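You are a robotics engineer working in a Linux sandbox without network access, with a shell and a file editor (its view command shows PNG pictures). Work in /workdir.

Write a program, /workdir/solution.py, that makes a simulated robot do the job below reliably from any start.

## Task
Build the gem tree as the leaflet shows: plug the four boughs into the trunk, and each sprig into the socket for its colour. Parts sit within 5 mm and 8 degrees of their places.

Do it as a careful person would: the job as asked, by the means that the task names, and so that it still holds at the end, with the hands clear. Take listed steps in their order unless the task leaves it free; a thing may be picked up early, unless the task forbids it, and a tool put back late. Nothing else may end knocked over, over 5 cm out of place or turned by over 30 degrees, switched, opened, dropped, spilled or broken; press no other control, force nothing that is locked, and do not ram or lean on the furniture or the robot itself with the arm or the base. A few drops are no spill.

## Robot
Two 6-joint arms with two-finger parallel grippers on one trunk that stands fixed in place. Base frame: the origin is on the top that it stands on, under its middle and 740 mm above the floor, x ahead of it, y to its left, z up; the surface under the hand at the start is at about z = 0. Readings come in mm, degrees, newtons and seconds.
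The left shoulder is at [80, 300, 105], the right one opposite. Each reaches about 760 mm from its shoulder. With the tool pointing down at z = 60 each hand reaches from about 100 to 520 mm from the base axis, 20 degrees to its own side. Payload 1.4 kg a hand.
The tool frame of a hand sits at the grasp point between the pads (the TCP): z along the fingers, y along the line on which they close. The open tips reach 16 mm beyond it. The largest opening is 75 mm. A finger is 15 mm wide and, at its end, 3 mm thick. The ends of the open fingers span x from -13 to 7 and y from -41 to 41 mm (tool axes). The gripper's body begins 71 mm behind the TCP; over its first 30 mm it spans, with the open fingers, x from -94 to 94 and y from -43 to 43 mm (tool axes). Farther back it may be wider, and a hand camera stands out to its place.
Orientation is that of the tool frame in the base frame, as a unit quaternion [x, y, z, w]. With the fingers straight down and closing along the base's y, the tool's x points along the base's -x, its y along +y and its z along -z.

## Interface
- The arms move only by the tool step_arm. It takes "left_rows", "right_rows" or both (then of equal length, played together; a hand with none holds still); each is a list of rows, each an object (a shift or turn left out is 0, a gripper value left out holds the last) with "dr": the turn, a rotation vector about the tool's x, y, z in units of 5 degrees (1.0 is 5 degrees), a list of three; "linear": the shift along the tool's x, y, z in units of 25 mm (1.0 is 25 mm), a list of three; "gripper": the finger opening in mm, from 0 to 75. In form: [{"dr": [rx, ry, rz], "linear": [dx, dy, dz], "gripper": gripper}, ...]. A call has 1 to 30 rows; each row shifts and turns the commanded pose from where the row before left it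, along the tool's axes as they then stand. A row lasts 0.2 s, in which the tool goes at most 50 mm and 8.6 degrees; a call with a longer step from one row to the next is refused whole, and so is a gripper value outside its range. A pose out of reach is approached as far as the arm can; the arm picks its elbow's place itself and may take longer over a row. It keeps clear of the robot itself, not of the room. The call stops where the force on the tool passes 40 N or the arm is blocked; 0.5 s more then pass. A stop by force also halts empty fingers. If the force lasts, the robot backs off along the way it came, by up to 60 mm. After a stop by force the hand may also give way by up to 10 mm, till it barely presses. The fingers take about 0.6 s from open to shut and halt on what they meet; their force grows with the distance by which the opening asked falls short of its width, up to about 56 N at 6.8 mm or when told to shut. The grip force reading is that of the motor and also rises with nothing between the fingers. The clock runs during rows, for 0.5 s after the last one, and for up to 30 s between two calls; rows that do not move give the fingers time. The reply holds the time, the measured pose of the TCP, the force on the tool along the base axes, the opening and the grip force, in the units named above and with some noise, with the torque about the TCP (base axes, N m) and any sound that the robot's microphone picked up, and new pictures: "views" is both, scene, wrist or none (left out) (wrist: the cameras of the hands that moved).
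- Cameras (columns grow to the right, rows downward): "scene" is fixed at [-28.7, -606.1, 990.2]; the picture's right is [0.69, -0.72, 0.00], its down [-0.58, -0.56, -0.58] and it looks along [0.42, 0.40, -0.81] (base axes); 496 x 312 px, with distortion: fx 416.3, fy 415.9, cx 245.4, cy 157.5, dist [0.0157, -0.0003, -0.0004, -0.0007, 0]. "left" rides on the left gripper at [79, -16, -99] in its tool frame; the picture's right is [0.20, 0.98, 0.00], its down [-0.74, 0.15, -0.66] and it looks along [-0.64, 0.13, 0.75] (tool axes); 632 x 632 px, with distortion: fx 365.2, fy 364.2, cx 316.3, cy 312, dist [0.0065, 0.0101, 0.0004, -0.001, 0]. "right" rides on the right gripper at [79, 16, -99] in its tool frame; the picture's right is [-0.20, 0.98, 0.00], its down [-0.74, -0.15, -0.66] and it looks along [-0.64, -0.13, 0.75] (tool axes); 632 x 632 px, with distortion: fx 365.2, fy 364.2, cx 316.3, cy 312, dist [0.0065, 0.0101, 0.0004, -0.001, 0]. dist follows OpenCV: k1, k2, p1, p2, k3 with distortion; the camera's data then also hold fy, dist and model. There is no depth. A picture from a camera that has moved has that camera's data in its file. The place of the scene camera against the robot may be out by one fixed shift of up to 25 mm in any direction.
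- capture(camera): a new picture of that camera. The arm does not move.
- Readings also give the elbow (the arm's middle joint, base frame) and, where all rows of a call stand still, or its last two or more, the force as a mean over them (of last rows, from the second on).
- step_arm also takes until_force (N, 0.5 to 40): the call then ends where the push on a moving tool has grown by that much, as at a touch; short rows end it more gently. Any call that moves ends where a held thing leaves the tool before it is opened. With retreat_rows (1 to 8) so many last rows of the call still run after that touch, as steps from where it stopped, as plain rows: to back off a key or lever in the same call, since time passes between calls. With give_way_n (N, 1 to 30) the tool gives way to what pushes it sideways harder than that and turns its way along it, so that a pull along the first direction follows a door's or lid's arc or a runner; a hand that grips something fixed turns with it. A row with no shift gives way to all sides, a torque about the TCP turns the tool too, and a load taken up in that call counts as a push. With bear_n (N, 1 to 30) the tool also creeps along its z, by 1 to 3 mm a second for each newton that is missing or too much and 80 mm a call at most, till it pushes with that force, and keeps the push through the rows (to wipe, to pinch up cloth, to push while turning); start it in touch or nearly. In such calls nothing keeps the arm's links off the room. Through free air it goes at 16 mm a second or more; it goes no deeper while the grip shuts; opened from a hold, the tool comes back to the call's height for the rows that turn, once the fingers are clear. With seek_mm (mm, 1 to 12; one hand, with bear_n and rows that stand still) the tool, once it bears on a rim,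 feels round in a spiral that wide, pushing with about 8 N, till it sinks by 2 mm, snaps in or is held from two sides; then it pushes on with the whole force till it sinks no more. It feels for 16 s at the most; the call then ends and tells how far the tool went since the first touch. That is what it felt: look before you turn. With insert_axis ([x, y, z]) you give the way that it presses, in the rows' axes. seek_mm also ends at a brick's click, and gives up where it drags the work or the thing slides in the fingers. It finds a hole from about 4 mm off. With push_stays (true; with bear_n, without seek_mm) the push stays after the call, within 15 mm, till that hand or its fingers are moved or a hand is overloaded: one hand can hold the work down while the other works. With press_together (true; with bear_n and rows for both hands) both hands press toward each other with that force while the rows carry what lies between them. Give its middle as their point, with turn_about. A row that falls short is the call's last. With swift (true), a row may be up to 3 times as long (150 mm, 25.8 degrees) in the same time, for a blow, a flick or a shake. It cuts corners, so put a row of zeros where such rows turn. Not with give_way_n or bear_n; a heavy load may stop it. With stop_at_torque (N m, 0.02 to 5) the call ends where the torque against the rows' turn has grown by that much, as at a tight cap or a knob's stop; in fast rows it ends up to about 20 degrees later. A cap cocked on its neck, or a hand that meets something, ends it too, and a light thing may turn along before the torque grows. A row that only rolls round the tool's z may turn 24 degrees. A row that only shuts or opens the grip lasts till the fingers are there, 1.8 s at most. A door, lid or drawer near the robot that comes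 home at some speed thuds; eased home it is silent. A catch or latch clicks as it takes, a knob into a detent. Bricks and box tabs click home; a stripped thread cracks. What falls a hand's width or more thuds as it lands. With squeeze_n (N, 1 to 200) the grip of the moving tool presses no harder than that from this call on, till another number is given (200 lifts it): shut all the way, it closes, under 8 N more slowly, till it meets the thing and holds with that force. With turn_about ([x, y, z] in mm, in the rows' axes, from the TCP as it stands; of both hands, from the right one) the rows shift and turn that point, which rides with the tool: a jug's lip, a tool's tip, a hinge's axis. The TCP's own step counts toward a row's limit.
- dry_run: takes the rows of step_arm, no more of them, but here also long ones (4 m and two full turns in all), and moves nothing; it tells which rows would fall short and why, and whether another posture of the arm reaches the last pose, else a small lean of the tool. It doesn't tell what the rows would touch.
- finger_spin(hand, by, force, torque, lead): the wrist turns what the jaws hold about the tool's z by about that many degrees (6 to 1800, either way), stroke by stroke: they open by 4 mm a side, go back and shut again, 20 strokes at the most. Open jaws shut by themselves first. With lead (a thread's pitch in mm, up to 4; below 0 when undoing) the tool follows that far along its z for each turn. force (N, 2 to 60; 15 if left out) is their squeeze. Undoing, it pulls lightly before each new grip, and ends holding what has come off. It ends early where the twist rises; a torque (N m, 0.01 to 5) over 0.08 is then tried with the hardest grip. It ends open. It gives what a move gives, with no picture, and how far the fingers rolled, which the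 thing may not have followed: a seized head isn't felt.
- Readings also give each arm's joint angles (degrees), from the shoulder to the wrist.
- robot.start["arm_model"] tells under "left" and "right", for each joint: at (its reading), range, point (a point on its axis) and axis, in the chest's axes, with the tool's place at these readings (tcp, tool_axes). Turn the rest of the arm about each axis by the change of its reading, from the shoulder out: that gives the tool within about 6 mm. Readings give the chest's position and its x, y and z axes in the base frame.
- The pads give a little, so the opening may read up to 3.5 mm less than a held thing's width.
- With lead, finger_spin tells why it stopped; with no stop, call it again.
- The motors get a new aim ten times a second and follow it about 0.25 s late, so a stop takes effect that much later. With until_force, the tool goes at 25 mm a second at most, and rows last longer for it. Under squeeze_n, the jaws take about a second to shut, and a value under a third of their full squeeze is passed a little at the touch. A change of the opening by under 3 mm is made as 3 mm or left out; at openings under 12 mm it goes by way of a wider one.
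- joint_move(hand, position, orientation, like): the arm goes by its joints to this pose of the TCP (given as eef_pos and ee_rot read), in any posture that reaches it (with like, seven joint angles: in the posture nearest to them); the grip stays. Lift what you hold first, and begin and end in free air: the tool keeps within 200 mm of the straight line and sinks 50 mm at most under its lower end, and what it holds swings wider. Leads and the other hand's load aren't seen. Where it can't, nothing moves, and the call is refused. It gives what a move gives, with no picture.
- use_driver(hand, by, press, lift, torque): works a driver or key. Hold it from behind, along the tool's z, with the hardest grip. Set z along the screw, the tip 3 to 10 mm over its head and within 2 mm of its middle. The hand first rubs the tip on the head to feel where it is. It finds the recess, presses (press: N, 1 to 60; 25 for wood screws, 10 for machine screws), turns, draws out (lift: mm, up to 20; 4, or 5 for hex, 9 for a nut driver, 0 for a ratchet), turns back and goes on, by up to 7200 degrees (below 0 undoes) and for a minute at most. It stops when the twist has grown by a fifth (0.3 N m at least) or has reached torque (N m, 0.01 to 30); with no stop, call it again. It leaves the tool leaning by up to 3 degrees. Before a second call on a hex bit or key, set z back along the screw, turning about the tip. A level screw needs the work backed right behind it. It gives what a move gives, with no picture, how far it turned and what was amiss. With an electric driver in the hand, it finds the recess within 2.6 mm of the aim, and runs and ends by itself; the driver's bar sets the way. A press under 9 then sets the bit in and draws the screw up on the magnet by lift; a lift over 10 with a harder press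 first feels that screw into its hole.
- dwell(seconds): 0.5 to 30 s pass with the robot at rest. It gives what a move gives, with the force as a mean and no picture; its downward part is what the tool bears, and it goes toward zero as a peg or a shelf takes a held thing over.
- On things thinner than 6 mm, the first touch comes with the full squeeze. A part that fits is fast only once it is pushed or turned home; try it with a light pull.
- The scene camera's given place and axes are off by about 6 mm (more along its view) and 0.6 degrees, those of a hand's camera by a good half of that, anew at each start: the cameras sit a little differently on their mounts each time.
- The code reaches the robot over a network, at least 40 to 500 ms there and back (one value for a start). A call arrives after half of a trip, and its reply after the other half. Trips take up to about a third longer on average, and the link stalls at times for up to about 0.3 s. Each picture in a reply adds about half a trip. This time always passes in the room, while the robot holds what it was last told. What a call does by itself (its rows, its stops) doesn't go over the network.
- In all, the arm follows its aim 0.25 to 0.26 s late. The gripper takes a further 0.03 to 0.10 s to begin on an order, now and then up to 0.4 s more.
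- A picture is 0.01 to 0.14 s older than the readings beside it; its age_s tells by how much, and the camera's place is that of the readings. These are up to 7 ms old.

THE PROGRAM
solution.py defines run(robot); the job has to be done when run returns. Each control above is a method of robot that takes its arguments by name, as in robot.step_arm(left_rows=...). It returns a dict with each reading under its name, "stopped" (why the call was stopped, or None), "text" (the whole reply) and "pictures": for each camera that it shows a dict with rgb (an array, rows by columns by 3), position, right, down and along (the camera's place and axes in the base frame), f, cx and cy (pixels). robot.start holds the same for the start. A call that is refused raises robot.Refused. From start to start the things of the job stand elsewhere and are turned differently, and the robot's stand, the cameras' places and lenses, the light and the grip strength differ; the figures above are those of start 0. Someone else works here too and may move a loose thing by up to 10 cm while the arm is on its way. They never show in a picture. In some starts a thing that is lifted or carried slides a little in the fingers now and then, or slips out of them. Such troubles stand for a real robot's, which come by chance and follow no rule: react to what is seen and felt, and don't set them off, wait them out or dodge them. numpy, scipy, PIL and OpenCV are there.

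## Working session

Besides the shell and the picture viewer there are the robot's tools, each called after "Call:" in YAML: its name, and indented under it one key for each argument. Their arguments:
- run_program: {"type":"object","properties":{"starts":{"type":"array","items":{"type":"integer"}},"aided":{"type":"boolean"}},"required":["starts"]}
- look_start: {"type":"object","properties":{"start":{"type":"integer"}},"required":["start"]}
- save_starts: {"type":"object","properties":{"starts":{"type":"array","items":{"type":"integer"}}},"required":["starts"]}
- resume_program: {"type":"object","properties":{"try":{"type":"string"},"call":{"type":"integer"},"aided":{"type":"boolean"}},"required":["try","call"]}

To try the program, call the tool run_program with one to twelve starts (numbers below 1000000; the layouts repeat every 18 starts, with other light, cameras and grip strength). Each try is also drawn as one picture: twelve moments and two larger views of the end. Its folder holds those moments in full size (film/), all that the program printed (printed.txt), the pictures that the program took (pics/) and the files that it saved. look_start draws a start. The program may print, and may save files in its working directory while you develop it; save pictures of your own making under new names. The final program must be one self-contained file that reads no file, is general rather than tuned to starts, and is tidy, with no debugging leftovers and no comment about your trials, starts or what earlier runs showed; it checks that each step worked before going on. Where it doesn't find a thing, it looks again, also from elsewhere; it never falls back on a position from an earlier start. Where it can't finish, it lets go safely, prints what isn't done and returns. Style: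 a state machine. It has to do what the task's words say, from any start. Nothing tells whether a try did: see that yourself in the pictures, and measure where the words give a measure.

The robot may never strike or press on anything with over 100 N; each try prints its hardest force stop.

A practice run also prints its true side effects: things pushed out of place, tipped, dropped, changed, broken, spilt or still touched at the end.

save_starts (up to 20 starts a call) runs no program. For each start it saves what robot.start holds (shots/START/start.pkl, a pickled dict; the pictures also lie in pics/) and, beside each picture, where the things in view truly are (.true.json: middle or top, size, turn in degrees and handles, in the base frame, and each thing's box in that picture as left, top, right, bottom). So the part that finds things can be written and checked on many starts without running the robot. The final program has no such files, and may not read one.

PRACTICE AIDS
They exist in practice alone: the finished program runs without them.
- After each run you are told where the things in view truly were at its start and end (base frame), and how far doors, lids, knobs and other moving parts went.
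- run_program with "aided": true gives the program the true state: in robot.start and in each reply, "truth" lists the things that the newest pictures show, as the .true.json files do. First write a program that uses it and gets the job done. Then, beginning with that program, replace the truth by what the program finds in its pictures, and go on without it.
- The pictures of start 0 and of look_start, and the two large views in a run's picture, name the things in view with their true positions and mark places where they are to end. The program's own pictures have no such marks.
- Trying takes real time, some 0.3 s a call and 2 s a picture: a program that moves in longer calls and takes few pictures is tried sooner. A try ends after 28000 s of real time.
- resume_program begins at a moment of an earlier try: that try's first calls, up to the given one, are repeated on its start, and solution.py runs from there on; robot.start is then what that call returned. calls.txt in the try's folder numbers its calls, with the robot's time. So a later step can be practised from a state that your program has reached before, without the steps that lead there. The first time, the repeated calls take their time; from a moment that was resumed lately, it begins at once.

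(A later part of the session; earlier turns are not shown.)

```bash
cd /workdir; cat src/a_base.py src/b_parts.py src/c_see.py
```

```text
"""Builds the gem tree: four boughs into the trunk, then each sprig into the cup for its colour.

The hand cameras match solid models of the parts to their pictures.  One Kalman filter holds
the places of all things together with the errors of the arms and of the camera mounts.
A planner picks arm, grip and path for each part, and a state machine does and checks each step.
Units are mm, degrees and newtons; poses are 4 x 4 matrices in the base frame.
"""
import itertools
from types import SimpleNamespace

import cv2
import numpy as np
from numpy.linalg import inv, norm
from scipy import ndimage
from scipy.optimize import linear_sum_assignment
from scipy.sparse.csgraph import dijkstra
from scipy.spatial import ConvexHull
from scipy.spatial.distance import cdist
from scipy.spatial.transform import Rotation

RNG = np.random.default_rng(0)
X, Y, Z = 0, 1, 2


# ---------------------------------------------------------------- poses

def shift(x=0.0, y=0.0, z=0.0):
    x, y, z = np.broadcast_arrays(x, y, z)
    pose = np.tile(np.eye(4), x.shape + (1, 1))
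    pose[..., X, 3], pose[..., Y, 3], pose[..., Z, 3] = x, y, z
    return pose


def turn(axis, degrees):
    angle = np.radians(degrees)
    pose = np.tile(np.eye(4), angle.shape + (1, 1))
    i, j = (axis + 1) % 3, (axis + 2) % 3
    pose[..., i, i] = pose[..., j, j] = np.cos(angle)
    pose[..., j, i], pose[..., i, j] = np.sin(angle), -np.sin(angle)
    return pose


def to_pose(vector):
    """The pose of a shift and a rotation vector."""
    vector = np.asarray(vector, float)
    pose = np.tile(np.eye(4), vector.shape[:-1] + (1, 1))
    pose[..., :3, :3] = Rotation.from_rotvec(np.radians(vector[..., 3:])).as_matrix()
    pose[..., :3, 3] = vector[..., :3]
    return pose


def to_vector(pose):
    rotation = np.degrees(Rotation.from_matrix(pose[..., :3, :3]).as_rotvec())
    return np.concatenate([pose[..., :3, 3], rotation], -1)


def carry(pose, points):
    return np.asarray(points, float) @ pose[..., :3, :3].swapaxes(-1, -2) + pose[..., None, :3, 3]


def twists(axes, origin):
    """Columns: how the world moves for a shift along, and a turn about, each of these axes."""
    x, y, z = np.radians(origin)
    out = np.zeros((6, 6))
    out[:3, :3] = out[3:, 3:] = axes
    out[:3, 3:] = np.array([[0, -z, y], [z, 0, -x], [-y, x, 0]]) @ axes
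    return out


def angle_between(a, b):
    return np.degrees(np.arccos(np.clip(np.sum(a * b, -1) / (norm(a, axis=-1) * norm(b, axis=-1)), -1, 1)))


def grid(*ranges):
    return np.array(list(itertools.product(*ranges)), float)


# ---------------------------------------------------------------- the arms' kinematics

SIDE = {"right": 1, "left": -1}
JOINT_AXES = (Z, Y, Y, Y, X, Z)
JOINT_LOW = np.array([-147.0, -87, 21, -87, 3, -117])
JOINT_HIGH = np.array([172.0, 117, 174, 87, 177, 117])
LINKS = shift([60, 20, 0, -60, 0, 0, 44], 0, [105, 0, 264, 245, 74, 0, 166.3])
CAMERA = {"right": to_pose([79, 16, -100, -29.5, -36.27, 96.8]),
          "left": to_pose([79, -16, -100, -34.3, -27.96, 74.7])}


def joint_signs(hand):
    side = SIDE[hand]
    return np.array([side, 1, 1, 1, side, side])


def joint_frames(hand, joints):
    """The frames of the six joints and of the tool."""
    angles = (np.asarray(joints, float) - [0, 0, 0, 0, 90, 0]) * joint_signs(hand)
    frames = [shift(y=-300 * SIDE[hand])]
    for k, axis in enumerate(JOINT_AXES):
        frames.append(frames[-1] @ LINKS[k] @ turn(axis, angles[..., k]))
    return frames[1:] + [frames[-1] @ LINKS[6]]


def tool_pose(hand, joints):
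    return joint_frames(hand, joints)[-1]


def joint_twists(hand, frames):
    columns = [twists(f[:3, :3], f[:3, 3])[:, 3 + axis] for f, axis in zip(frames, JOINT_AXES)]
    return np.array(columns).T * joint_signs(hand)


def point_slopes(hand, joints, point=(0, 0, 0)):
    """How far a point of the tool moves for a degree of each joint."""
    frames = joint_frames(hand, joints)
    return (inv(twists(np.eye(3), carry(frames[-1], [point])[0])) @ joint_twists(hand, frames))[:3]


def solve_joints(hand, pose):
    """The joint angles for a tool pose, NaN where the arm is too short."""
    mirror = np.diag([1.0, SIDE[hand], 1, 1])
    wrist = inv(LINKS[0]) @ shift(y=300) @ mirror @ pose @ mirror @ inv(LINKS[6])
    swing = np.degrees(np.arctan2(wrist[..., Y, 3], wrist[..., X, 3]))
    wrist = turn(Z, -swing) @ wrist
    pitch = np.arctan2(wrist[..., X, Z], wrist[..., Z, Z]) % (2 * np.pi)
    out = wrist[..., X, 3] - LINKS[1, X, 3] - LINKS[4, Z, 3] * np.sin(pitch)
    up = wrist[..., Z, 3] - LINKS[4, Z, 3] * np.cos(pitch)
    upper, fore = LINKS[2, Z, 3], norm(LINKS[3, :3, 3])
    cosine = (out ** 2 + up ** 2 - upper ** 2 - fore ** 2) / (2 * upper * fore)
    bend = np.arccos(np.where(abs(cosine) < 1, cosine, np.nan))
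    shoulder = np.arctan2(out, up) - np.arctan2(fore * np.sin(bend), upper + fore * np.cos(bend))
    elbow = bend - np.arctan2(LINKS[3, X, 3], LINKS[3, Z, 3])
    yaw = np.arccos(np.clip(wrist[..., Y, Z], -1, 1))
    roll = np.arctan2(wrist[..., Y, X], wrist[..., Y, Y])
    return np.stack([swing, *np.degrees([shoulder, elbow, pitch - shoulder - elbow, yaw, roll])], -1)


def gravity_torques(hand, frames):
    """N m on each joint from the weight of the links beyond it."""
    masses = [(1, 1.2, (0, 0, 132)), (2, 1.0, (-30, 0, 122)), (3, 0.46, (-40, 0, 74)),
              (4, 0.35, (0, 0, 15)), (4, 0.6, (0, 0, 70))]
    moves, torques = joint_twists(hand, frames), np.zeros(6)
    for link, mass, centre in masses:
        rise = moves[Z] + np.cross(np.radians(moves[3:].T), carry(frames[link], [centre])[0])[:, Z]
        torques[:link + 1] -= np.degrees(mass * 9.81e-3 * rise[:link + 1])
    return torques


# ---------------------------------------------------------------- solid models of the parts and the hand

BRASS, COPPER, WOOD, HOLE, DARK, TABLE, GREEN, PURPLE, ORANGE, RED, YELLOW, ANY_GEM, OTHER = range(13)
GEMS = {GREEN: "green", PURPLE: "purple", ORANGE: "orange", RED: "red", YELLOW: "yellow"}

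CUP = np.array([5.0, 20.0])                       # radius, height
SOCKET = np.array([5.95, 24.0])                   # half width, height
SQUARE_PEG = np.array([3.3, 19.5])                # half width, length
SQUARE_COLLAR = np.array([5.8, 4.2])
ROUND_PEG = np.array([2.33, 15.2])
ROUND_COLLAR = np.array([4.75, 2.7, 2.5, 5.1])    # radius and height of its rim, then of its cone
BALL = np.array([19.5, 13.0, 32.0])               # radius, half height, height of its middle over the collar

# A bough's frame lies under its collar, x toward its tip.  Limbs are rows of x, y, z and radius.
BOUGH_CUPS = {"long": np.array([[53.6, 32, 46.1], [99.6, 0, 36.6]]),
              "short": np.array([[38.0, 31, 47.5], [82.9, 0, 37.4]])}
MAIN_LIMB = {"long": np.array([[0.5, 0, 8.4, 4.5], [3.5, 0, 15.7, 4.3], [12.2, 0, 20.2, 4.5], [32.6, 2.4, 19.3, 4],
                               [53, 3.3, 15.9, 3.4], [83.2, 0, 8.2, 3.3], [99.4, 0, 13.4, 2.9]]),
             "short": np.array([[0.0, 0, 8.6, 3.9], [0.8, 0, 12.8, 3.8], [10.2, 0, 19.7, 4.3], [24, 1.3, 20.7, 3.5],
                                [45.4, 2.6, 15.8, 3.5], [64.5, 0.3, 10.2, 3.3], [81.4, 0, 13.6, 2.6]])}
SIDE_LIMB = {"long": np.array([[27, 0.6, 21.8, 3.3], [38.1, 15.8, 20.6, 3], [46.7, 27.2, 19.4, 2.5], [53.4, 32, 23.5, 2.3]]),
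             "short": np.array([[21, 0, 20.3, 3.2], [28, 11.3, 22.4, 2.8], [33, 24.8, 20.3, 2.5], [37.7, 31.3, 24.7, 2.3]])}
BOUGH_SAG = {"long": 3.6, "short": 3.0}

TRUNK_SOCKETS = np.array([[23.0, 0, 98], [0, 23, 140]])
TRUNK_TOP = np.array([0.0, 0, 200])
TRUNK_STEM = np.array([[0.0, 0, 36, 8], [0, 0, 68, 9], [0, 0, 108, 7], [0, 0, 148, 4.5], [0, 0, 176, 3]])
TRUNK_ARMS = np.array([[[4.0, 0, 48, 4.2], [15.4, 0, 57.5, 4.7], [21, 0, 66, 3.7]],
                       [[0.0, 5, 91, 4], [0, 16, 100, 4.2], [0, 22, 109, 2.9]]])
STONE = np.array([90.0, 72.0, 33.0])

TABLE_CORNERS = np.array([[-50, -850], [720, 600]])  # of the stretch that is searched
BOARD_TOP = np.array([24.3, 21.8])                # the boughs' board, the sprigs' board
BOARD_HALF = np.array([[140.6, 65.8], [137.8, 74.7]])
BOUGH_HOLES = np.array([[-122.7, 49.1], [-40.9, -44.6], [40.9, 49.1], [122.7, -44.6]])
SPRIG_HOLES = np.array([(61.0 * i, 60.0 * j) for i in range(-2, 3) for j in range(-1, 2) if i * j != -2])

# Sections of a finger in tool axes: z, then x and thickness of its front edge, then those of its back edge.
FINGER = np.array([[14.2, 6.05, 2.5, -5.65, 0.2], [-11, 6.4, 6.7, -26.8, 8.3], [-35, 6.25, 16.3, -43, 19],
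                   [-51, 5.9, 23.5, -77, 21.6], [-68, -0.8, 29.4, -96, 18]])


def piece(points, material, sigma, ground=0.0):
    """A convex piece of a thing; sigma tells how true its outline is (mm), None if it is not to be matched.
    Ground pieces are drawn beneath all others, the one with the larger number first."""
    return SimpleNamespace(points=np.asarray(points, float), material=material, sigma=sigma, ground=ground)


def lathe(profile, at=(0, 0, 0), sides=20):
    """Points of a solid whose profile is a list of radius and height."""
    angles = (np.arange(sides) + 0.5) * 2 * np.pi / sides
    grow = np.sqrt(2) if sides == 4 else 1
    return np.array([[r * grow * np.cos(a), r * grow * np.sin(a), z] for r, z in profile for a in angles]) + at


def tube(size, top, sides=20):
    return lathe([(size[0], 0), (size[0], -size[1])], top, sides)


def peg(size, sides=20):
    return lathe([(size[0], 0), (size[0], 0.8 - size[1]), (size[0] - 0.7, -size[1])], sides=sides)


def oval(radius, height):
    return [(radius * np.cos(a), height * np.sin(a)) for a in np.radians([-72, -45, -15, 15, 45, 72])]


def limb(rows, sigma):
    sphere = lathe(oval(1, 1), sides=8)
    return [piece(np.vstack([a[:3] + a[3] * sphere, b[:3] + b[3] * sphere]), COPPER, sigma)
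            for a, b in zip(rows, rows[1:])]


def box(low, high):
    return grid(*zip(low, high))


def beads(shape):
    """Spheres, as rows of x, y, z and radius, that fill a shape but for its ground pieces."""
    rows = []
    for part in shape:
        middle = part.points.mean(0)
        if part.material >= GREEN:
            rows += [[*centre, BALL[1] + 0.5] for centre in lathe([(BALL[0] - BALL[1] + 1, 0)], middle, 7)]
        elif not part.ground:
            offsets = part.points - middle
            axis = np.linalg.svd(offsets, full_matrices=False)[2][0]
            radius = norm(np.cross(offsets, axis), axis=1).max()
            half = max(np.ptp(offsets @ axis) / 2 - 0.7 * radius, 0)
            rows += [[*(middle + t * axis), radius] for t in np.linspace(-half, half, int(1.8 + half / 3.5))]
    return np.reshape(rows, (-1, 4))


def carry_beads(pose, rows):
    centres = carry(pose, rows[:, :3])
    return np.concatenate([centres, np.broadcast_to(rows[:, 3:], centres.shape[:-1] + (1,))], -1)


def bough_cups(kind):
    side, tip = BOUGH_CUPS[kind]
    return np.array([side, side * [1, -1, 1], tip])


def bough_shape(kind):
    """The pieces of a bough; as in a sprig, the peg comes first."""
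    return ([piece(peg(SQUARE_PEG, 4), BRASS, 0.1), piece(tube(SQUARE_COLLAR, (0, 0, SQUARE_COLLAR[1]), 4), BRASS, 0.15)]
            + [piece(tube(CUP, top), BRASS, 0.1) for top in bough_cups(kind)]
            + limb(MAIN_LIMB[kind], 0.7) + limb(SIDE_LIMB[kind], 0.7) + limb(SIDE_LIMB[kind] * [1, -1, 1, 1], 0.7))


def sprig_shape(colour):
    rim, rim_top, cone, cone_top = ROUND_COLLAR
    return [piece(peg(ROUND_PEG), BRASS, 0.1), piece(lathe([(rim, 0), (rim, rim_top), (cone, cone_top)]), BRASS, 0.12),
            piece(lathe([(2.3, cone_top), (2.3, BALL[2] - BALL[1] + 2)], sides=10), COPPER, 1.0),
            piece(lathe(oval(*BALL[:2]), (0, 0, BALL[2]), 14), colour, 3.0)]


def trunk_shape():
    stone = lathe([(0.9, 0), (1, 0.3), (0.9, 0.75), (0.55, 1)]) * STONE
    pieces = [piece(stone, DARK, 8.0, ground=1), piece(tube(CUP, TRUNK_TOP), BRASS, 0.1)] + limb(TRUNK_STEM, 2.5)
    for side in (1, -1):
        pieces += [piece(tube(SOCKET, top * [side, side, 1], 4), BRASS, 0.1) for top in TRUNK_SOCKETS]
        for arm in TRUNK_ARMS:
            pieces += limb(arm * [side, side, 1, 1], 1.5)
    return pieces


def board_shape(index):
    rim = [corner for side in (1, -1) for t in np.linspace(-1, 1, 17) for corner in ((t, side), (side, t))]
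    points = [[*(BOARD_HALF[index] * xy), z] for xy in rim for z in (0, BOARD_TOP[index])]
    holes, radius, sides = ((BOUGH_HOLES, 3.8, 4), (SPRIG_HOLES, 2.8, 12))[index]
    mouths = [lathe([(radius, BOARD_TOP[index])], (*hole, 0), sides) for hole in holes]
    return [piece(points, WOOD, 0.5, ground=1)] + [piece(mouth, HOLE, 0.2, ground=0.5) for mouth in mouths]


def hand_shape(opening):
    """The fingers, the blades first, and the gripper's body, in tool axes."""
    sections = np.array([[(front, 0, z), (front, wide, z), (back, 0, z), (back, thin, z)]
                         for z, front, wide, back, thin in FINGER]) + [0, opening / 2, 0]
    fingers = [piece(np.vstack(sections[k:k + 2]) * [1, side, 1], DARK, 0.25 if k == 0 else None)
               for k in range(len(sections) - 1) for side in (1, -1)]
    half = max(opening / 2 + 26, 43)
    return fingers + [piece(box((-88, -half, -82), (3, half, -67)), DARK, None),
                      piece(box((-88, -43, -110), (3, 43, -82)), DARK, None)]


# ---------------------------------------------------------------- pictures

class Eye:
    """Tells materials by their tints: log red over green, log green over blue and log brightness.
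    The camera's colour cast is read from the table, which in turn is known by the gripper's grey."""

    TABLE_TINT = np.array([-0.22, 0.10])
    COLOURS = [(BRASS, (58, 98), (0.74, 9)), (BRASS, (68, 98), (0.36, 9)), (COPPER, (10, 45), (0.34, 9)),
               (WOOD, (46, 66), (0.22, 0.68)), (GREEN, (120, 162), (0.45, 9)), (PURPLE, (-85, -35), (0.38, 9)),
               (ORANGE, (20, 60), (0.72, 9)), (RED, (-20, 13), (0.5, 9)), (YELLOW, (70, 95), (0.6, 9))]

    def __init__(self):
        self.casts = []

    def tints(self, rgb):
        red, green, blue = cv2.split(np.log(cv2.GaussianBlur(rgb.astype(np.float32), (0, 0), 0.7) + 4))
        tints = np.dstack([red - green, green - blue, np.maximum(red, green) - np.float32(np.log(100))])
        cast = np.median(self.casts, 0) if self.casts else np.median(tints[540:620, 220:420, :2], (0, 1))
        spots = cv2.blur(tints[:460], (5, 5))[::4, ::4, :2].reshape(-1, 2) - self.TABLE_TINT
        table = spots[norm(spots - cast, axis=1) < 0.12]
        if len(table) > 1000:
            self.casts.append(np.median(table, 0))
            cast = np.median(self.casts, 0)
        return tints - np.append(cast, 0).astype(np.float32)

    def material_maps(self, rgb):
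        """For each material, how well each pixel suits it, from 0 to 255."""
        u, v, light = cv2.split(self.tints(rgb))
        hue, depth = np.degrees(np.arctan2(v, u)), np.hypot(u, v)

        def within(values, low, high, edge):
            return np.clip(np.minimum(values - low, high - values) / edge + 0.5, 0, 1)

        maps = np.zeros((OTHER,) + u.shape, np.float32)
        for material, hues, depths in self.COLOURS:
            maps[material] = np.maximum(maps[material], within(hue, *hues, 7) * within(depth, *depths, 0.13))
        maps[DARK] = within(depth, -1, 0.15, 0.08) * within(light, -9, 0.25, 0.4)
        maps[TABLE] = within(np.hypot(u - self.TABLE_TINT[0], v - self.TABLE_TINT[1]), -1, 0.11, 0.08)
        for gem in GEMS:
            maps[gem] = np.minimum(cv2.GaussianBlur(maps[gem], (0, 0), 3) * 3, 1)
        maps[HOLE] = within(cv2.blur(light, (25, 25)) - light, 0.22, 9, 0.25)
        maps[ANY_GEM] = maps[list(GEMS)].max(0)
        return (255 * maps).astype(np.uint8)


class View:
    """A hand camera's picture without distortion, with a map of each material's likelihood."""

    def __init__(self, picture, eye):
        self.focal = np.array([picture["f"], picture["fy"]])
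        self.centre = np.array([picture["cx"], picture["cy"]])
        lens = np.array([[self.focal[0], 0, self.centre[0]], [0, self.focal[1], self.centre[1]], [0, 0, 1]])
        self.size = np.array(picture["rgb"].shape[1::-1])
        warp = cv2.initUndistortRectifyMap(lens, np.array(picture["dist"], float), None, lens, tuple(self.size), cv2.CV_32FC1)
        self.rgb = cv2.remap(np.ascontiguousarray(picture["rgb"], np.uint8), *warp, cv2.INTER_CUBIC,
                             borderMode=cv2.BORDER_REPLICATE)
        self.maps = eye.material_maps(self.rgb)
        self.blurred = {0: self.maps}

    def project(self, points):
        """Pixels of points given in the camera's axes."""
        return points[..., :2] / np.maximum(points[..., 2:], 1) * self.focal + self.centre

    def inside(self, pixels, margin=0):
        return ((pixels >= margin) & (pixels <= self.size - 1 - margin)).all(-1)

    def at(self, image, pixels):
        cells = np.clip(np.rint(pixels), 0, self.size - 1).astype(int)
        return image[cells[..., 1], cells[..., 0]]

    def material(self, materials, pixels, blur=0):
        """How likely the materials are at the pixels, which are a table of places."""
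        if blur not in self.blurred:
            self.blurred[blur] = np.array([cv2.convertScaleAbs(cv2.GaussianBlur(m, (0, 0), blur), alpha=1.5) for m in self.maps])
        pixels = np.clip(pixels, 0, self.size - 1).astype(np.float32)
        rows = pixels[..., 1] + (materials * self.size[1]).astype(np.float32)
        return cv2.remap(self.blurred[blur].reshape(-1, self.size[0]), pixels[..., 0], rows, cv2.INTER_LINEAR) / np.float32(255)


class Sketch:
    """Things drawn as a camera should see them, and points along their visible outlines."""

    def __init__(self, view, camera, things):
        self.view = view
        self.ids = np.zeros(view.size[::-1], np.uint16)
        drawn, to_camera = [], inv(camera)
        for index, (pose, shape) in enumerate(things):
            pose = to_camera @ pose
            for number, part in shape:
                points = carry(pose, part.points)
                near = np.flatnonzero(points[:, Z] > 12)
                pixels = view.project(points[near]).astype(np.float32)
                if len(near) < 4 or (pixels.max(0) < 0).any() or (pixels.min(0) > view.size).any():
                    continue
                hull = cv2.convexHull(pixels, returnPoints=False)[:, 0]
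                depth = norm(points.mean(0)) + 2000 * part.ground
                drawn.append((depth, index, number, part, points[near[hull]], pixels[hull]))
        drawn.sort(key=lambda item: -item[0])
        for k, item in enumerate(drawn):
            cv2.fillConvexPoly(self.ids, np.rint(item[-1] * 8).astype(np.int32), k + 1, shift=3)
        self.owners = np.array([-1] + [item[1] for item in drawn])
        self.numbers = np.array([-1] + [item[2] for item in drawn])
        self.materials = np.array([OTHER] + [item[3].material for item in drawn])
        self.grounds = np.array([0] + [item[3].ground for item in drawn]) > 0
        self.sigmas = np.array([0] + [item[3].sigma or 0 for item in drawn])
        self.trace([item[4:] for item in drawn])

    def trace(self, outlines):
        """Sets points along the outlines and keeps those that lie against another material."""
        view = self.view
        ids = np.repeat(np.arange(len(outlines)) + 1, [len(item[0]) for item in outlines])
        points, pixels = (np.concatenate(column) for column in zip(*outlines))
        following = np.where(np.roll(ids, -1) == ids, np.arange(len(ids)) + 1, np.searchsorted(ids, ids))
        sides = pixels[following] - pixels
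        lengths = norm(sides, axis=1) + 1e-6
        spacing = np.maximum(np.bincount(ids, lengths) / 150, np.where(self.sigmas > 0.3, 5, 2.5))
        counts = lengths / spacing[ids] * (self.sigmas[ids] > 0)
        ends = np.cumsum(counts)
        marks = np.arange(0.5, ends[-1])
        side = np.searchsorted(ends, marks)
        share = 1 - (ends[side] - marks) / counts[side]
        places = points[side] + share[:, None] * (points[following[side]] - points[side])
        spots, own = view.project(places), ids[side]
        normals = sides[side, ::-1] * [1, -1] / lengths[side, None]
        inner, outer = view.at(self.ids, spots - 1.5 * normals), view.at(self.ids, spots + 2.5 * normals)
        keep = view.inside(spots, 5) & (inner == own) & (outer < own) & (self.materials[outer] != self.materials[own])
        self.piece, self.points, self.pixels, self.normals = own[keep], places[keep], spots[keep], normals[keep]
        self.material, self.owner = self.materials[self.piece], self.owners[self.piece]
        self.scale = view.focal[0] / self.points[:, Z]
        self.weights = np.interp(self.sigmas[self.piece], [0.5, 0.7, 1.5], [1, 0.5, 0]) * np.minimum(self.scale / 1.2, 1) ** 2

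    def find_edges(self, reach):
        """For each outline point, how far out the picture's edge lies (px) and whether there is one."""
        if not len(self.pixels):
            return np.zeros(0), np.zeros(0, bool)
        view = self.view
        steps = np.arange(-reach - 3, reach + 4)
        lines = (self.pixels[:, None] + steps[:, None] * self.normals[:, None]).astype(np.float32)
        likely = view.material(self.material[:, None], lines)
        band = (likely[:, :-2] + likely[:, 1:-1] + likely[:, 2:]) / 3
        drop = band[:, :-4] - band[:, 4:]
        colours = cv2.remap(view.rgb, lines[..., 0], lines[..., 1], cv2.INTER_LINEAR).astype(np.float32)
        slope = norm(colours[:, 4:-2] - colours[:, 2:-4], axis=2)
        rough = (self.material == COPPER) | (self.material >= GREEN)
        slope = np.where(rough[:, None], np.maximum(drop, 0), slope) + 1e-6
        merit = np.maximum(drop, 0) * np.sqrt(slope) * np.exp(-0.5 * (steps[3:-3] / reach) ** 2)
        rows, best = np.arange(len(merit)), merit.argmax(1)
        found = (drop[rows, best] > 0.3) & (best > 0) & (best < 2 * reach)
        window = np.clip(best[:, None] + np.arange(-2, 3), 0, 2 * reach)
        weights = np.take_along_axis(slope, window, 1)
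        weights = np.maximum(weights - 0.4 * weights.max(1, keepdims=True), 0)
        return (weights * window).sum(1) / weights.sum(1) - reach, found

    def pixel_moves(self, camera):
        """How each outline point moves in the picture for a twist of its thing against the camera."""
        rays = np.zeros((len(self.points), 2, 3))
        rays[:, 0, 0] = rays[:, 1, 1] = 1
        rays[:, :, 2] = -self.points[:, :2] / self.points[:, 2:]
        along = self.scale[:, None, None] * rays @ camera[:3, :3].T
        return np.concatenate([along, np.radians(np.cross(carry(camera, self.points)[:, None], along))], 2)
```

```bash
cd /workdir; cat src/d_world.py
```

```text
# ---------------------------------------------------------------- what is known, and how surely

class Belief:
    """The state and covariance of one Kalman filter that all frames share."""

    def __init__(self):
        self.state, self.cov = np.zeros(0), np.zeros((0, 0))

    def add(self, sigmas):
        slot = slice(len(self.state), len(self.state) + len(sigmas))
        self.state, self.cov = np.pad(self.state, (0, len(sigmas))), np.pad(self.cov, (0, len(sigmas)))
        self.reset(slot, sigmas)
        return slot

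    def reset(self, slot, sigmas):
        self.state[slot] = self.cov[slot] = self.cov[:, slot] = 0
        self.cov[slot, slot] = np.diag(np.square(sigmas))

    def save(self):
        return self.state.copy(), self.cov.copy()

    def restore(self, saved):
        self.state, self.cov = saved[0].copy(), saved[1].copy()

    def measure(self, slopes, miss, sigma):
        """Takes in that a quantity, with these slopes over the state, is truly larger by a miss."""
        spread = self.cov @ slopes
        gain = spread / (slopes @ spread + sigma ** 2)
        self.state, self.cov = self.state + gain * miss, self.cov - np.outer(gain, spread)

    def informed(self, cov, information):
        """The covariance after a measurement."""
        cov = np.linalg.solve(np.eye(len(cov)) + cov @ information, cov)
        return (cov + cov.T) / 2


class Frame:
    """An uncertain pose that rides on a parent frame."""

    def __init__(self, belief, parent=None, anchor=np.eye(4), sigmas=np.zeros(6)):
        self.belief, self.parent, self.anchor = belief, parent, anchor
        self.slot = belief.add(sigmas)

    def base(self):
        return self.parent.pose() @ self.anchor if self.parent else self.anchor

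    def pose(self):
        return self.base() @ to_pose(self.belief.state[self.slot])

    def own_moves(self):
        base = self.base()
        return twists(base[:3, :3], carry(base, [self.belief.state[self.slot][:3]])[0])

    def moves(self):
        """The frame's twist for a change of each number of the state."""
        moves = self.parent.moves() if self.parent else np.zeros((6, len(self.belief.state)))
        moves[:, self.slot] = self.own_moves()
        return moves

    def put(self, parent, anchor, sigmas):
        """Forgets the pose and starts anew."""
        self.parent, self.anchor = parent, anchor
        self.belief.reset(self.slot, sigmas)

    def attach(self, parent):
        """Lets the frame ride on another parent from where it is now."""
        belief, pose, relative = self.belief, self.pose(), self.moves() - parent.moves()
        self.parent, self.anchor = parent, inv(parent.pose()) @ pose
        belief.state[self.slot] = 0
        change = np.eye(len(belief.state))
        change[self.slot] = inv(self.own_moves()) @ relative
        belief.cov = change @ belief.cov @ change.T

    def loosen(self, sigmas, about=None):
        """Allows for a shift and a turn in the axes of a pose, by default its own."""
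        about = self.pose() if about is None else about
        spread = inv(self.own_moves()) @ twists(about[:3, :3], about[:3, 3]) * sigmas
        self.belief.cov[self.slot, self.slot] += spread @ spread.T

    def point_moves(self, point, other):
        """How a point of this frame moves against another frame for a change of each number of the state."""
        return (inv(twists(np.eye(3), carry(self.pose(), [point])[0])) @ (self.moves() - other.moves()))[:3]

    def known(self):
        return True

    def rides_on(self, other):
        return self is other or (self.parent is not None and self.parent.rides_on(other))


class Thing(Frame):
    """A frame with a shape.  While its place is unknown it has no parent, and its pose is a guess."""

    def __init__(self, belief, name, shape, kind=None):
        super().__init__(belief)
        self.name, self.shape, self.kind, self.sort = name, shape, kind, kind
        self.beads, self.plugged, self.home, self.searched = beads(shape), False, None, []

    def middle(self):
        """About where its weight acts, in its own frame."""
        return np.average(self.beads[:, :3], 0, self.beads[:, 3] ** 2)

    def known(self):
        return self.parent is not None and self.parent.known()

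    def forget(self, guess=None):
        self.put(None, self.pose() if guess is None else guess, np.zeros(6))
        self.plugged = False

    def drawn(self):
        return self.pose(), list(enumerate(self.shape))[self.plugged:]

    def strewn(self, low, high, count, tilts=(0, 180)):
        """Random poses in which it touches the table, with its middle between two corners."""
        heading, cosine, spin = RNG.uniform([0, np.cos(np.radians(tilts[1])), 0], [360, np.cos(np.radians(tilts[0])), 360], (2000, 3)).T
        poses = turn(Z, heading) @ turn(X, np.degrees(np.arccos(cosine))) @ turn(Z, spin) @ shift(*-self.middle())
        spheres = carry_beads(poses, self.beads)
        poses = shift(z=(spheres[..., 3] - spheres[..., Z]).max(1)) @ poses
        return shift(*RNG.uniform(low, high, (count, 2)).T) @ RNG.choice(poses, count)


class Seat:
    """A socket or cup with the sort of part that the leaflet shows in it, a board's hole, or a place on the table."""

    def __init__(self, holder, place, sort=None):
        self.holder, self.place, self.sort = holder, place, sort
        self.part, self.failures, self.onward = None, 0, 0

    def pose(self):
        return self.holder.pose() @ self.place

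    def offset(self, part):
        return inv(self.pose()) @ part.pose()


class Hand(Thing):
    """The tool frame.  Each joint is truly off its reading by an offset, a give under gravity,
    a play that depends on the way it last turned, and a rest that drifts as the arm moves."""

    ERROR_GUESS = np.concatenate([np.zeros(6), [0, 0.05, 0.05, 0.3, 1, 0], [-0.15] + [-0.03] * 5, np.zeros(6)])
    DRIFT = np.array([0.07, 0.06, 0.07, 0.1, 0.1, 0.1])
    ERROR_SIGMAS = np.concatenate([[1, 1.2, 1.2, 2, 2, 2], [0, 0.08, 0.08, 0.4, 0.7, 0], [0.1] * 6, DRIFT])

    def __init__(self, belief, name, stand):
        super().__init__(belief, name, [])
        self.errors = belief.add(self.ERROR_SIGMAS)
        self.foot = Frame(belief, stand, shift(60, -300 * SIDE[name]), [1, 1, 1, 0.1, 0.1, 0])
        self.camera = Frame(belief, self, CAMERA[name], [2.5, 2.5, 2.5, 0.5, 0.5, 0.5])
        self.eye, self.reading, self.mishaps = Eye(), None, []

    def known(self):
        return True

    def read(self, reading):
        """Takes joint angles, the ways that the joints last turned, and the opening."""
        if self.reading is not None:
            belief, drift = self.belief, slice(self.errors.stop - 6, self.errors.stop)
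            kept = np.exp(-norm(reading.joints - self.reading.joints) / 25)
            belief.state[drift] *= kept
            belief.cov[drift] *= kept
            belief.cov[:, drift] *= kept
            belief.cov[drift, drift] += np.diag(self.DRIFT ** 2) * (1 - kept ** 2)
        self.reading, self.shape = reading, hand_shape(reading.opening)
        self.effects = self.error_effects(reading.joints, reading.ways)

    def error_effects(self, joints, ways):
        torques = gravity_torques(self.name, joint_frames(self.name, joints))
        return np.hstack([np.eye(6), np.diag(torques), np.diag(ways), np.eye(6)])

    def joint_errors(self, effects):
        return effects @ (self.ERROR_GUESS + self.belief.state[self.errors])

    def joints(self):
        return self.reading.joints + self.joint_errors(self.effects)

    def limits(self):
        return np.array([JOINT_LOW, JOINT_HIGH]) + self.joint_errors(self.effects)

    def joint_room(self, joints):
        """Degrees left to the nearest joint limit."""
        low, high = self.limits()
        return np.nan_to_num(np.minimum(joints - low, high - joints).min(-1), nan=-99)

    def joints_for(self, poses):
        return solve_joints(self.name, inv(self.stand()) @ poses)

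    def stand(self):
        """Takes poses from the arm's ideal kinematics to the base frame."""
        return self.foot.pose() @ inv(self.foot.anchor)

    def pose(self):
        return self.stand() @ tool_pose(self.name, self.joints())

    def moves(self):
        moves = self.foot.moves()
        moves[:, self.errors] = joint_twists(self.name, self.stand() @ joint_frames(self.name, self.joints())) @ self.effects
        return moves


class Agreement(dict):
    """For each thing, how much of its outline is due in a picture and how much of that is there."""

    def due(self, things):
        return sum(self[thing][0] for thing in things if thing in self)

    def share(self, things):
        return sum(self[thing][1] for thing in things if thing in self) / (self.due(things) + 1)


class Matcher:
    """Fits the belief to one picture."""

    def __init__(self, view, things):
        self.view, self.hand, self.belief = view, view.hand, view.hand.belief
        self.things = [thing for thing in things if thing.known()] + [view.hand]

    def draw(self):
        self.hand.read(self.view.reading)
        self.camera = self.hand.camera.pose()
        self.sketch = Sketch(self.view, self.camera, [thing.drawn() for thing in self.things])
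        return self.sketch

    def chosen(self, things):
        """Which outline points belong to these things."""
        return np.isin(self.sketch.owner, [k for k, thing in enumerate(self.things) if thing in things])

    def family(self, head):
        return [thing for thing in self.things if thing is head or (thing.rides_on(head) and head is not self.hand)]

    def relative_moves(self, thing):
        return thing.moves() - self.hand.camera.moves()

    def fit(self, things):
        """Updates the belief from the outlines of these things; tells how unlikely the change was."""
        belief, (start, cov) = self.belief, self.belief.save()
        self.draw()
        rough_cov = cov
        for thing in things:
            rough_cov = self.seek(thing, [other for other in self.family(thing) if other in things], rough_cov)
        for reach in (7, 4, 3):
            information, pull = self.edge_pull(things, reach)
            pull += information @ (belief.state - start)
            belief.cov = belief.informed(cov, information)
            belief.state = start + belief.cov @ pull
            self.draw()
        change = belief.state - start
        return np.sqrt(max(change @ (pull - information @ change), 0))

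    def seek(self, thing, family, cov):
        """Where a thing's place in the picture is unsure, tries many poses on blurred maps and takes the best."""
        sketch, view = self.sketch, self.view
        mine = np.flatnonzero(self.chosen(family))
        if len(mine) < 25:
            return cov
        mine = RNG.permutation(mine)[:300]
        pose = thing.pose()
        to_world = twists(pose[:3, :3], pose[:3, 3])
        moves = inv(to_world) @ self.relative_moves(thing)
        prior = moves @ cov @ moves.T + 1e-4 * np.eye(6)
        shifts = sketch.pixel_moves(self.camera)[mine] @ to_world
        gram = np.einsum("nij,nik->jk", shifts, shifts) / len(mine)
        spread = np.sqrt(np.trace(gram @ prior))
        if spread < 2 or (spread > 25 and len(mine) < 60):
            return cov
        to_camera = inv(self.camera) @ pose
        points, normals = carry(inv(to_camera), sketch.points[mine]), sketch.normals[mine]
        material, scale = sketch.material[mine], sketch.scale[mine]
        sigmas = sketch.sigmas[sketch.piece[mine]] * scale
        tries = RNG.multivariate_normal(np.zeros(6), prior * 1.5, int(np.clip(150 * spread, 600, 4000)))
        for blur in [b for b in (8, 8, 8, 4, 4, 2, 2) if b < spread]:
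            pixels = view.project(carry(to_camera @ to_pose(tries), points))
            inset = np.where(material <= COPPER, np.minimum(blur, 3 * scale), blur)
            contrast = (view.material(material, pixels - inset[:, None] * normals, blur)
                        - view.material(material, pixels + 1.5 * blur * normals, blur)) * view.inside(pixels)
            weights = np.where(material <= COPPER, 1.5, 1) / (1 + (sigmas / blur) ** 2 / 4)
            merit = contrast @ weights * min(0.5, 100 / weights.sum()) - 0.5 * np.sum(tries @ inv(prior) * tries, 1)
            best = tries[np.argsort(-merit)[:30]]
            jitter = RNG.multivariate_normal(np.zeros(6), inv(3 * inv(prior) + gram / (0.5 * blur) ** 2), 570)
            tries = np.vstack([best, np.tile(best, (19, 1)) + jitter])
        self.belief.state += cov @ moves.T @ inv(prior) @ best[0]
        self.draw()
        return self.belief.informed(cov, moves.T @ gram @ moves)

    def edge_pull(self, things, reach):
        """The information in the edges found near the outlines, and their pull on the state."""
        sketch, size = self.sketch, len(self.belief.state)
        offsets, found = sketch.find_edges(reach)
        found &= self.chosen(things)
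        slopes = np.einsum("ni,nij->nj", sketch.normals, sketch.pixel_moves(self.camera))
        truth = sketch.sigmas[sketch.piece] * sketch.scale
        sigmas = np.sqrt(truth ** 2 + 0.5 ** 2 + (0.4 * (reach - 3)) ** 2)
        weights = 1 / (sigmas ** 2 + (offsets / 1.5) ** 2)
        rows = np.column_stack([slopes, offsets, sketch.normals, np.ones(len(offsets))])
        sums = np.zeros((len(self.things), 7, 7))
        for number in np.unique(sketch.piece[found]):
            mine = found & (sketch.piece == number)
            gram = rows[mine].T @ (weights[mine, None] * rows[mine])
            shared = gram[7:, 7:] + np.eye(3) / (np.array([0.15, 0.15, 0.3]) ** 2 + truth[mine].mean() ** 2 / 2)
            sums[sketch.owners[number]] += gram[:7, :7] - gram[:7, 7:] @ np.linalg.solve(shared, gram[7:, :7])
        information, pull = np.zeros((size, size)), np.zeros(size)
        for thing, gram in zip(self.things, sums):
            if gram.any():
                moves = self.relative_moves(thing)
                information += moves.T @ gram[:6, :6] @ moves
                pull += moves.T @ gram[:6, 6]
        return information, pull

    def agreement(self):
        sketch = self.sketch
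        offsets, found = sketch.find_edges(4)
        truth = sketch.sigmas[sketch.piece]
        hits = found & (abs(offsets) < 1.3 + 1.5 * truth * sketch.scale)
        due, seen = (np.bincount(sketch.owner, w, len(self.things)) for w in (sketch.weights, sketch.weights * hits))
        return Agreement(zip(self.things, np.column_stack([due, seen])))


class World:
    """All things of the job, and the ways to find them and to follow them."""

    GEM_COUNTS = (4, 2, 4, 2, 1)
    FALLEN = [4, 4, 4, 8, 8, 8]
    IN_HOLE = {"long": [0.3, 0.3, 0.2, 1, 0.7, 1.5], "short": [0.3, 0.3, 0.2, 1, 0.7, 1.5], "sprig": [0.3, 0.3, 0.2, 1, 1, 0]}

    def __init__(self):
        belief = self.belief = Belief()
        self.table = Frame(belief)
        stand = Frame(belief, anchor=shift(z=-2) @ turn(Y, -0.7), sigmas=[0, 0, 4, 0.8, 0.8, 0])
        self.hands = {name: Hand(belief, name, stand) for name in SIDE}
        self.trunk = Thing(belief, "trunk", trunk_shape())
        self.bough_board = Thing(belief, "board of boughs", board_shape(0))
        self.sprig_board = Thing(belief, "board of sprigs", board_shape(1))
        self.bases = [self.trunk, self.bough_board, self.sprig_board]
        self.boughs, self.sprigs = [], []
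        for hole, kind, heading in zip(BOUGH_HOLES, ["long", "short"] * 2, [-90, 90] * 2):
            self.boughs.append(Thing(belief, f"{kind} bough", bough_shape(kind), kind))
            self.plug(self.boughs[-1], Seat(self.bough_board, shift(*hole, BOARD_TOP[0]) @ turn(Z, heading)))
        for hole in SPRIG_HOLES:
            self.sprigs.append(Thing(belief, "sprig", sprig_shape(ANY_GEM), "sprig"))
            self.plug(self.sprigs[-1], Seat(self.sprig_board, shift(*hole, BOARD_TOP[1])))
        self.parts = self.boughs + self.sprigs
        self.things = self.bases + self.parts
        self.clutter = None
        self.colour_votes = np.zeros((len(self.sprigs), len(GEMS)))

    def plug(self, part, seat):
        part.put(seat.holder, seat.place @ turn(Y, BOUGH_SAG.get(part.kind, 0.0)), self.IN_HOLE[part.kind])
        part.plugged, part.home = True, seat

    def family(self, head):
        return [thing for thing in self.things if thing.rides_on(head)]

    def observe(self, view, doubts=None):
        """Fits all things to a picture.  A thing that disagrees with it is given the leeway named in doubts
        and fitted again; if that doesn't help it is left out.  Tells the agreement, and what was left out."""
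        belief, matcher = self.belief, Matcher(view, self.things)
        doubts = {**{base: ([40, 40, 0, 0, 0, 8], None) for base in self.bases}, **(doubts or {})}
        matcher.draw()
        sizes = {thing: matcher.chosen(matcher.family(thing)).sum() for thing in matcher.things}
        things = sorted(matcher.things, key=lambda thing: (thing is not view.hand, -sizes[thing]))
        prior, missing = belief.save(), []
        surprise, agreement = matcher.fit(things), matcher.agreement()
        for thing in [thing for thing in things if thing in doubts]:
            family = [other for other in matcher.family(thing) if other in things]
            share = agreement.share(family)
            if agreement.due(family) < 25 or (share > (0.6 if thing in self.bases else 0.85) and surprise < 5):
                continue
            fitted = belief.save()
            belief.restore(prior)
            thing.loosen(*doubts[thing])
            loosened = belief.save()
            new_surprise, new = matcher.fit(things), matcher.agreement()
            gain = new.share(family) - share + 0.02 * max(surprise - max(new_surprise, 3), 0)
            if new.share(family) > 0.55 and new.due(family) > 0.5 * agreement.due(family) and gain > 0.12:
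                prior, surprise, agreement = loosened, new_surprise, new
            elif share < 0.35 and (agreement.due([thing]) < 25 or agreement.share([thing]) < 0.5):
                missing.append(thing)
                things = [other for other in things if other not in family]
                belief.restore(prior)
                surprise, agreement = matcher.fit(things), matcher.agreement()
            else:
                belief.restore(fitted)
        agreement.view, agreement.gems = view, self.gems_seen(matcher)
        faded = [sprig for sprig, (due, *colours) in agreement.gems.items() if due > 1000 and max(colours) < 0.15 * due]
        agreement.missing = missing + faded
        return agreement

    def learn_colours(self, gems):
        """Shares out the colours of the kit among the sprigs by all that was seen of them."""
        self.colour_votes += [gems.get(sprig, np.zeros(6))[1:] for sprig in self.sprigs]
        shares = self.colour_votes / (self.colour_votes.sum(1, keepdims=True) + 50)
        kit = np.repeat(list(GEMS), self.GEM_COUNTS)
        for sprig, k in zip(self.sprigs, linear_sum_assignment(-shares[:, kit - GREEN])[1]):
            sprig.sort, sprig.name, sprig.shape[-1].material = kit[k], f"{GEMS[kit[k]]} sprig", kit[k]

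    def gems_seen(self, matcher):
        """For each sprig, the pixels due to its ball and how many of them show each colour."""
        sketch = matcher.draw()
        owners = np.where(sketch.materials >= GREEN, sketch.owners + 1, 0)[sketch.ids].ravel()
        layers = [None] + [matcher.view.maps[gem].ravel() / 255 for gem in GEMS]
        counts = np.array([np.bincount(owners, layer, len(matcher.things) + 1)[1:] for layer in layers]).T
        return {thing: count for thing, count in zip(matcher.things, counts) if thing.kind == "sprig"}

    def probes(self, thing):
        """Points of a thing and of the table round it, with the materials that they should show."""
        points, materials = [], []
        for member in self.family(thing):
            local = inv(thing.pose()) @ member.pose()
            for part in member.shape[member.plugged:]:
                spots = beads([part])[:, :3]
                if part.ground and part.material != HOLE:
                    rim = part.points[RNG.integers(len(part.points), size=60)]
                    top = np.ones(30) * part.points[:, Z].max()
                    spots = np.column_stack([rim[:30, :2] * RNG.uniform(0.4, 0.9, (30, 1)), top])
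                    points += list((rim[30:] * [1, 1, 0]) * (1 + 30 / norm(rim[30:, :2], axis=1, keepdims=True)))
                    materials += [TABLE] * 30
                points += list(carry(local, spots))
                materials += [part.material] * len(spots)
        chosen = RNG.permutation(len(points))
        chosen = np.concatenate([chosen[np.array(materials)[chosen] == m][:20] for m in set(materials)])
        return np.array(points)[chosen], np.array(materials)[chosen]

    def likely_poses(self, thing, views, poses, sigmas, blur):
        """Tries the poses of an unknown thing against the pictures' colours, and gives the best few that differ."""
        sights = []
        for view in views:
            sketch = Matcher(view, self.things).draw()
            free = (sketch.grounds | (sketch.owners < 0))[sketch.ids].astype(np.uint8)
            free = cv2.erode(free, np.ones((9, 9)))
            maps = np.array([cv2.GaussianBlur(m * free, (0, 0), blur) for m in view.maps])
            sights.append((view, inv(view.hand.camera.pose()), free, maps))
        points, materials = self.probes(thing)
        groups = np.array([(materials == m) / np.sum(materials == m) for m in set(materials)]).T

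        def merit(poses):
            if len(poses) > 2000:
                return np.concatenate([merit(half) for half in np.array_split(poses, 2)])
            total, count = np.zeros((2, len(poses), len(points)))
            for view, to_camera, free, maps in sights:
                near = view.inside(view.project((to_camera @ poses)[:, :3, 3]), -200)
                pixels = view.project(carry(to_camera @ poses[near], points))
                cells = np.clip(pixels, 0, view.size - 1).astype(int)
                valid = view.inside(pixels) * free[cells[..., 1], cells[..., 0]]
                total[near] += valid * np.sqrt(maps[materials, cells[..., 1], cells[..., 0]] / 255)
                count[near] += valid
            return np.log((total + 0.03) / (count + 0.3) @ groups + 0.02).sum(1)

        for step in (10, 7, 5, 3, 2):
            poses = np.repeat(poses[np.argsort(-merit(poses))[:200]], 10, 0)
            middles = shift(*carry(poses, [points.mean(0)])[:, 0].T)
            jitter = to_pose(RNG.normal(0, np.multiply(sigmas, step / sigmas[0]), (len(poses), 6)))
            poses = middles @ jitter @ inv(middles) @ poses
        poses, best = poses[np.argsort(-merit(poses))], []
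        while len(poses) and len(best) < 4:
            best.append(poses[0])
            poses = poses[norm(carry(poses, points) - carry(poses[0], points), axis=2).mean(1) > 25]
        return best

    def find(self, thing, views, poses, sigmas, blur):
        """Looks for an unknown thing near these poses in these pictures; tells whether its outline was found."""
        before, best_merit = self.belief.save(), 0
        best = None, thing.anchor, before
        for pose in self.likely_poses(thing, views, poses, sigmas, blur):
            self.belief.restore(before)
            thing.put(self.table, pose, sigmas)
            family, matchers = self.family(thing), [Matcher(view, self.things) for view in views]
            matchers.sort(key=lambda matcher: -matcher.draw().weights[matcher.chosen(family)].sum())
            due, there = 0, 0
            for matcher in matchers[:3]:
                matcher.fit([matcher.hand] + family)
                agreement = matcher.agreement()
                due, there = sum(agreement[member] for member in family) + [due, there]
            merit = there - 0.55 * due - 10
            if merit > best_merit:
                best, best_merit = (self.table, pose, self.belief.save()), merit
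        thing.parent, thing.anchor, belief = best
        self.belief.restore(belief)
        return thing.known()

    def find_base(self, base, views):
        spots = grid(*(range(low, high, 25) for low, high in zip(*TABLE_CORNERS)), range(0, 360, 20))
        for other in self.bases:
            if other.known():
                spots = spots[norm(spots[:, :2] - other.pose()[:2, 3], axis=1) > 120]
        x, y, heading = spots.T
        return self.find(base, views, shift(x, y) @ turn(Z, heading), [15, 15, 0, 0, 0, 8], 5)

    def fallen_poses(self, part, low, high):
        return shift(z=RNG.choice([0, BOARD_TOP.mean()], 100000)) @ part.strewn(low, high, 100000)

    def find_part(self, part, views):
        """Looks for a part round where it is guessed to lie."""
        spot = carry(part.pose(), [part.middle()])[0, :2]
        return self.find(part, views, self.fallen_poses(part, spot - 130, spot + 130), self.FALLEN, 3)

    def guess_part(self, part, views):
        """Makes a new guess, from all over the table, at where a part lies."""
        poses = self.likely_poses(part, views, self.fallen_poses(part, *TABLE_CORNERS), self.FALLEN, 5)
        visits = np.sum(cdist(np.array(poses)[:, :2, 3], part.searched) < 80, 1)
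        part.forget(poses[np.argmin(np.arange(len(poses)) + 0.7 * visits)])
```

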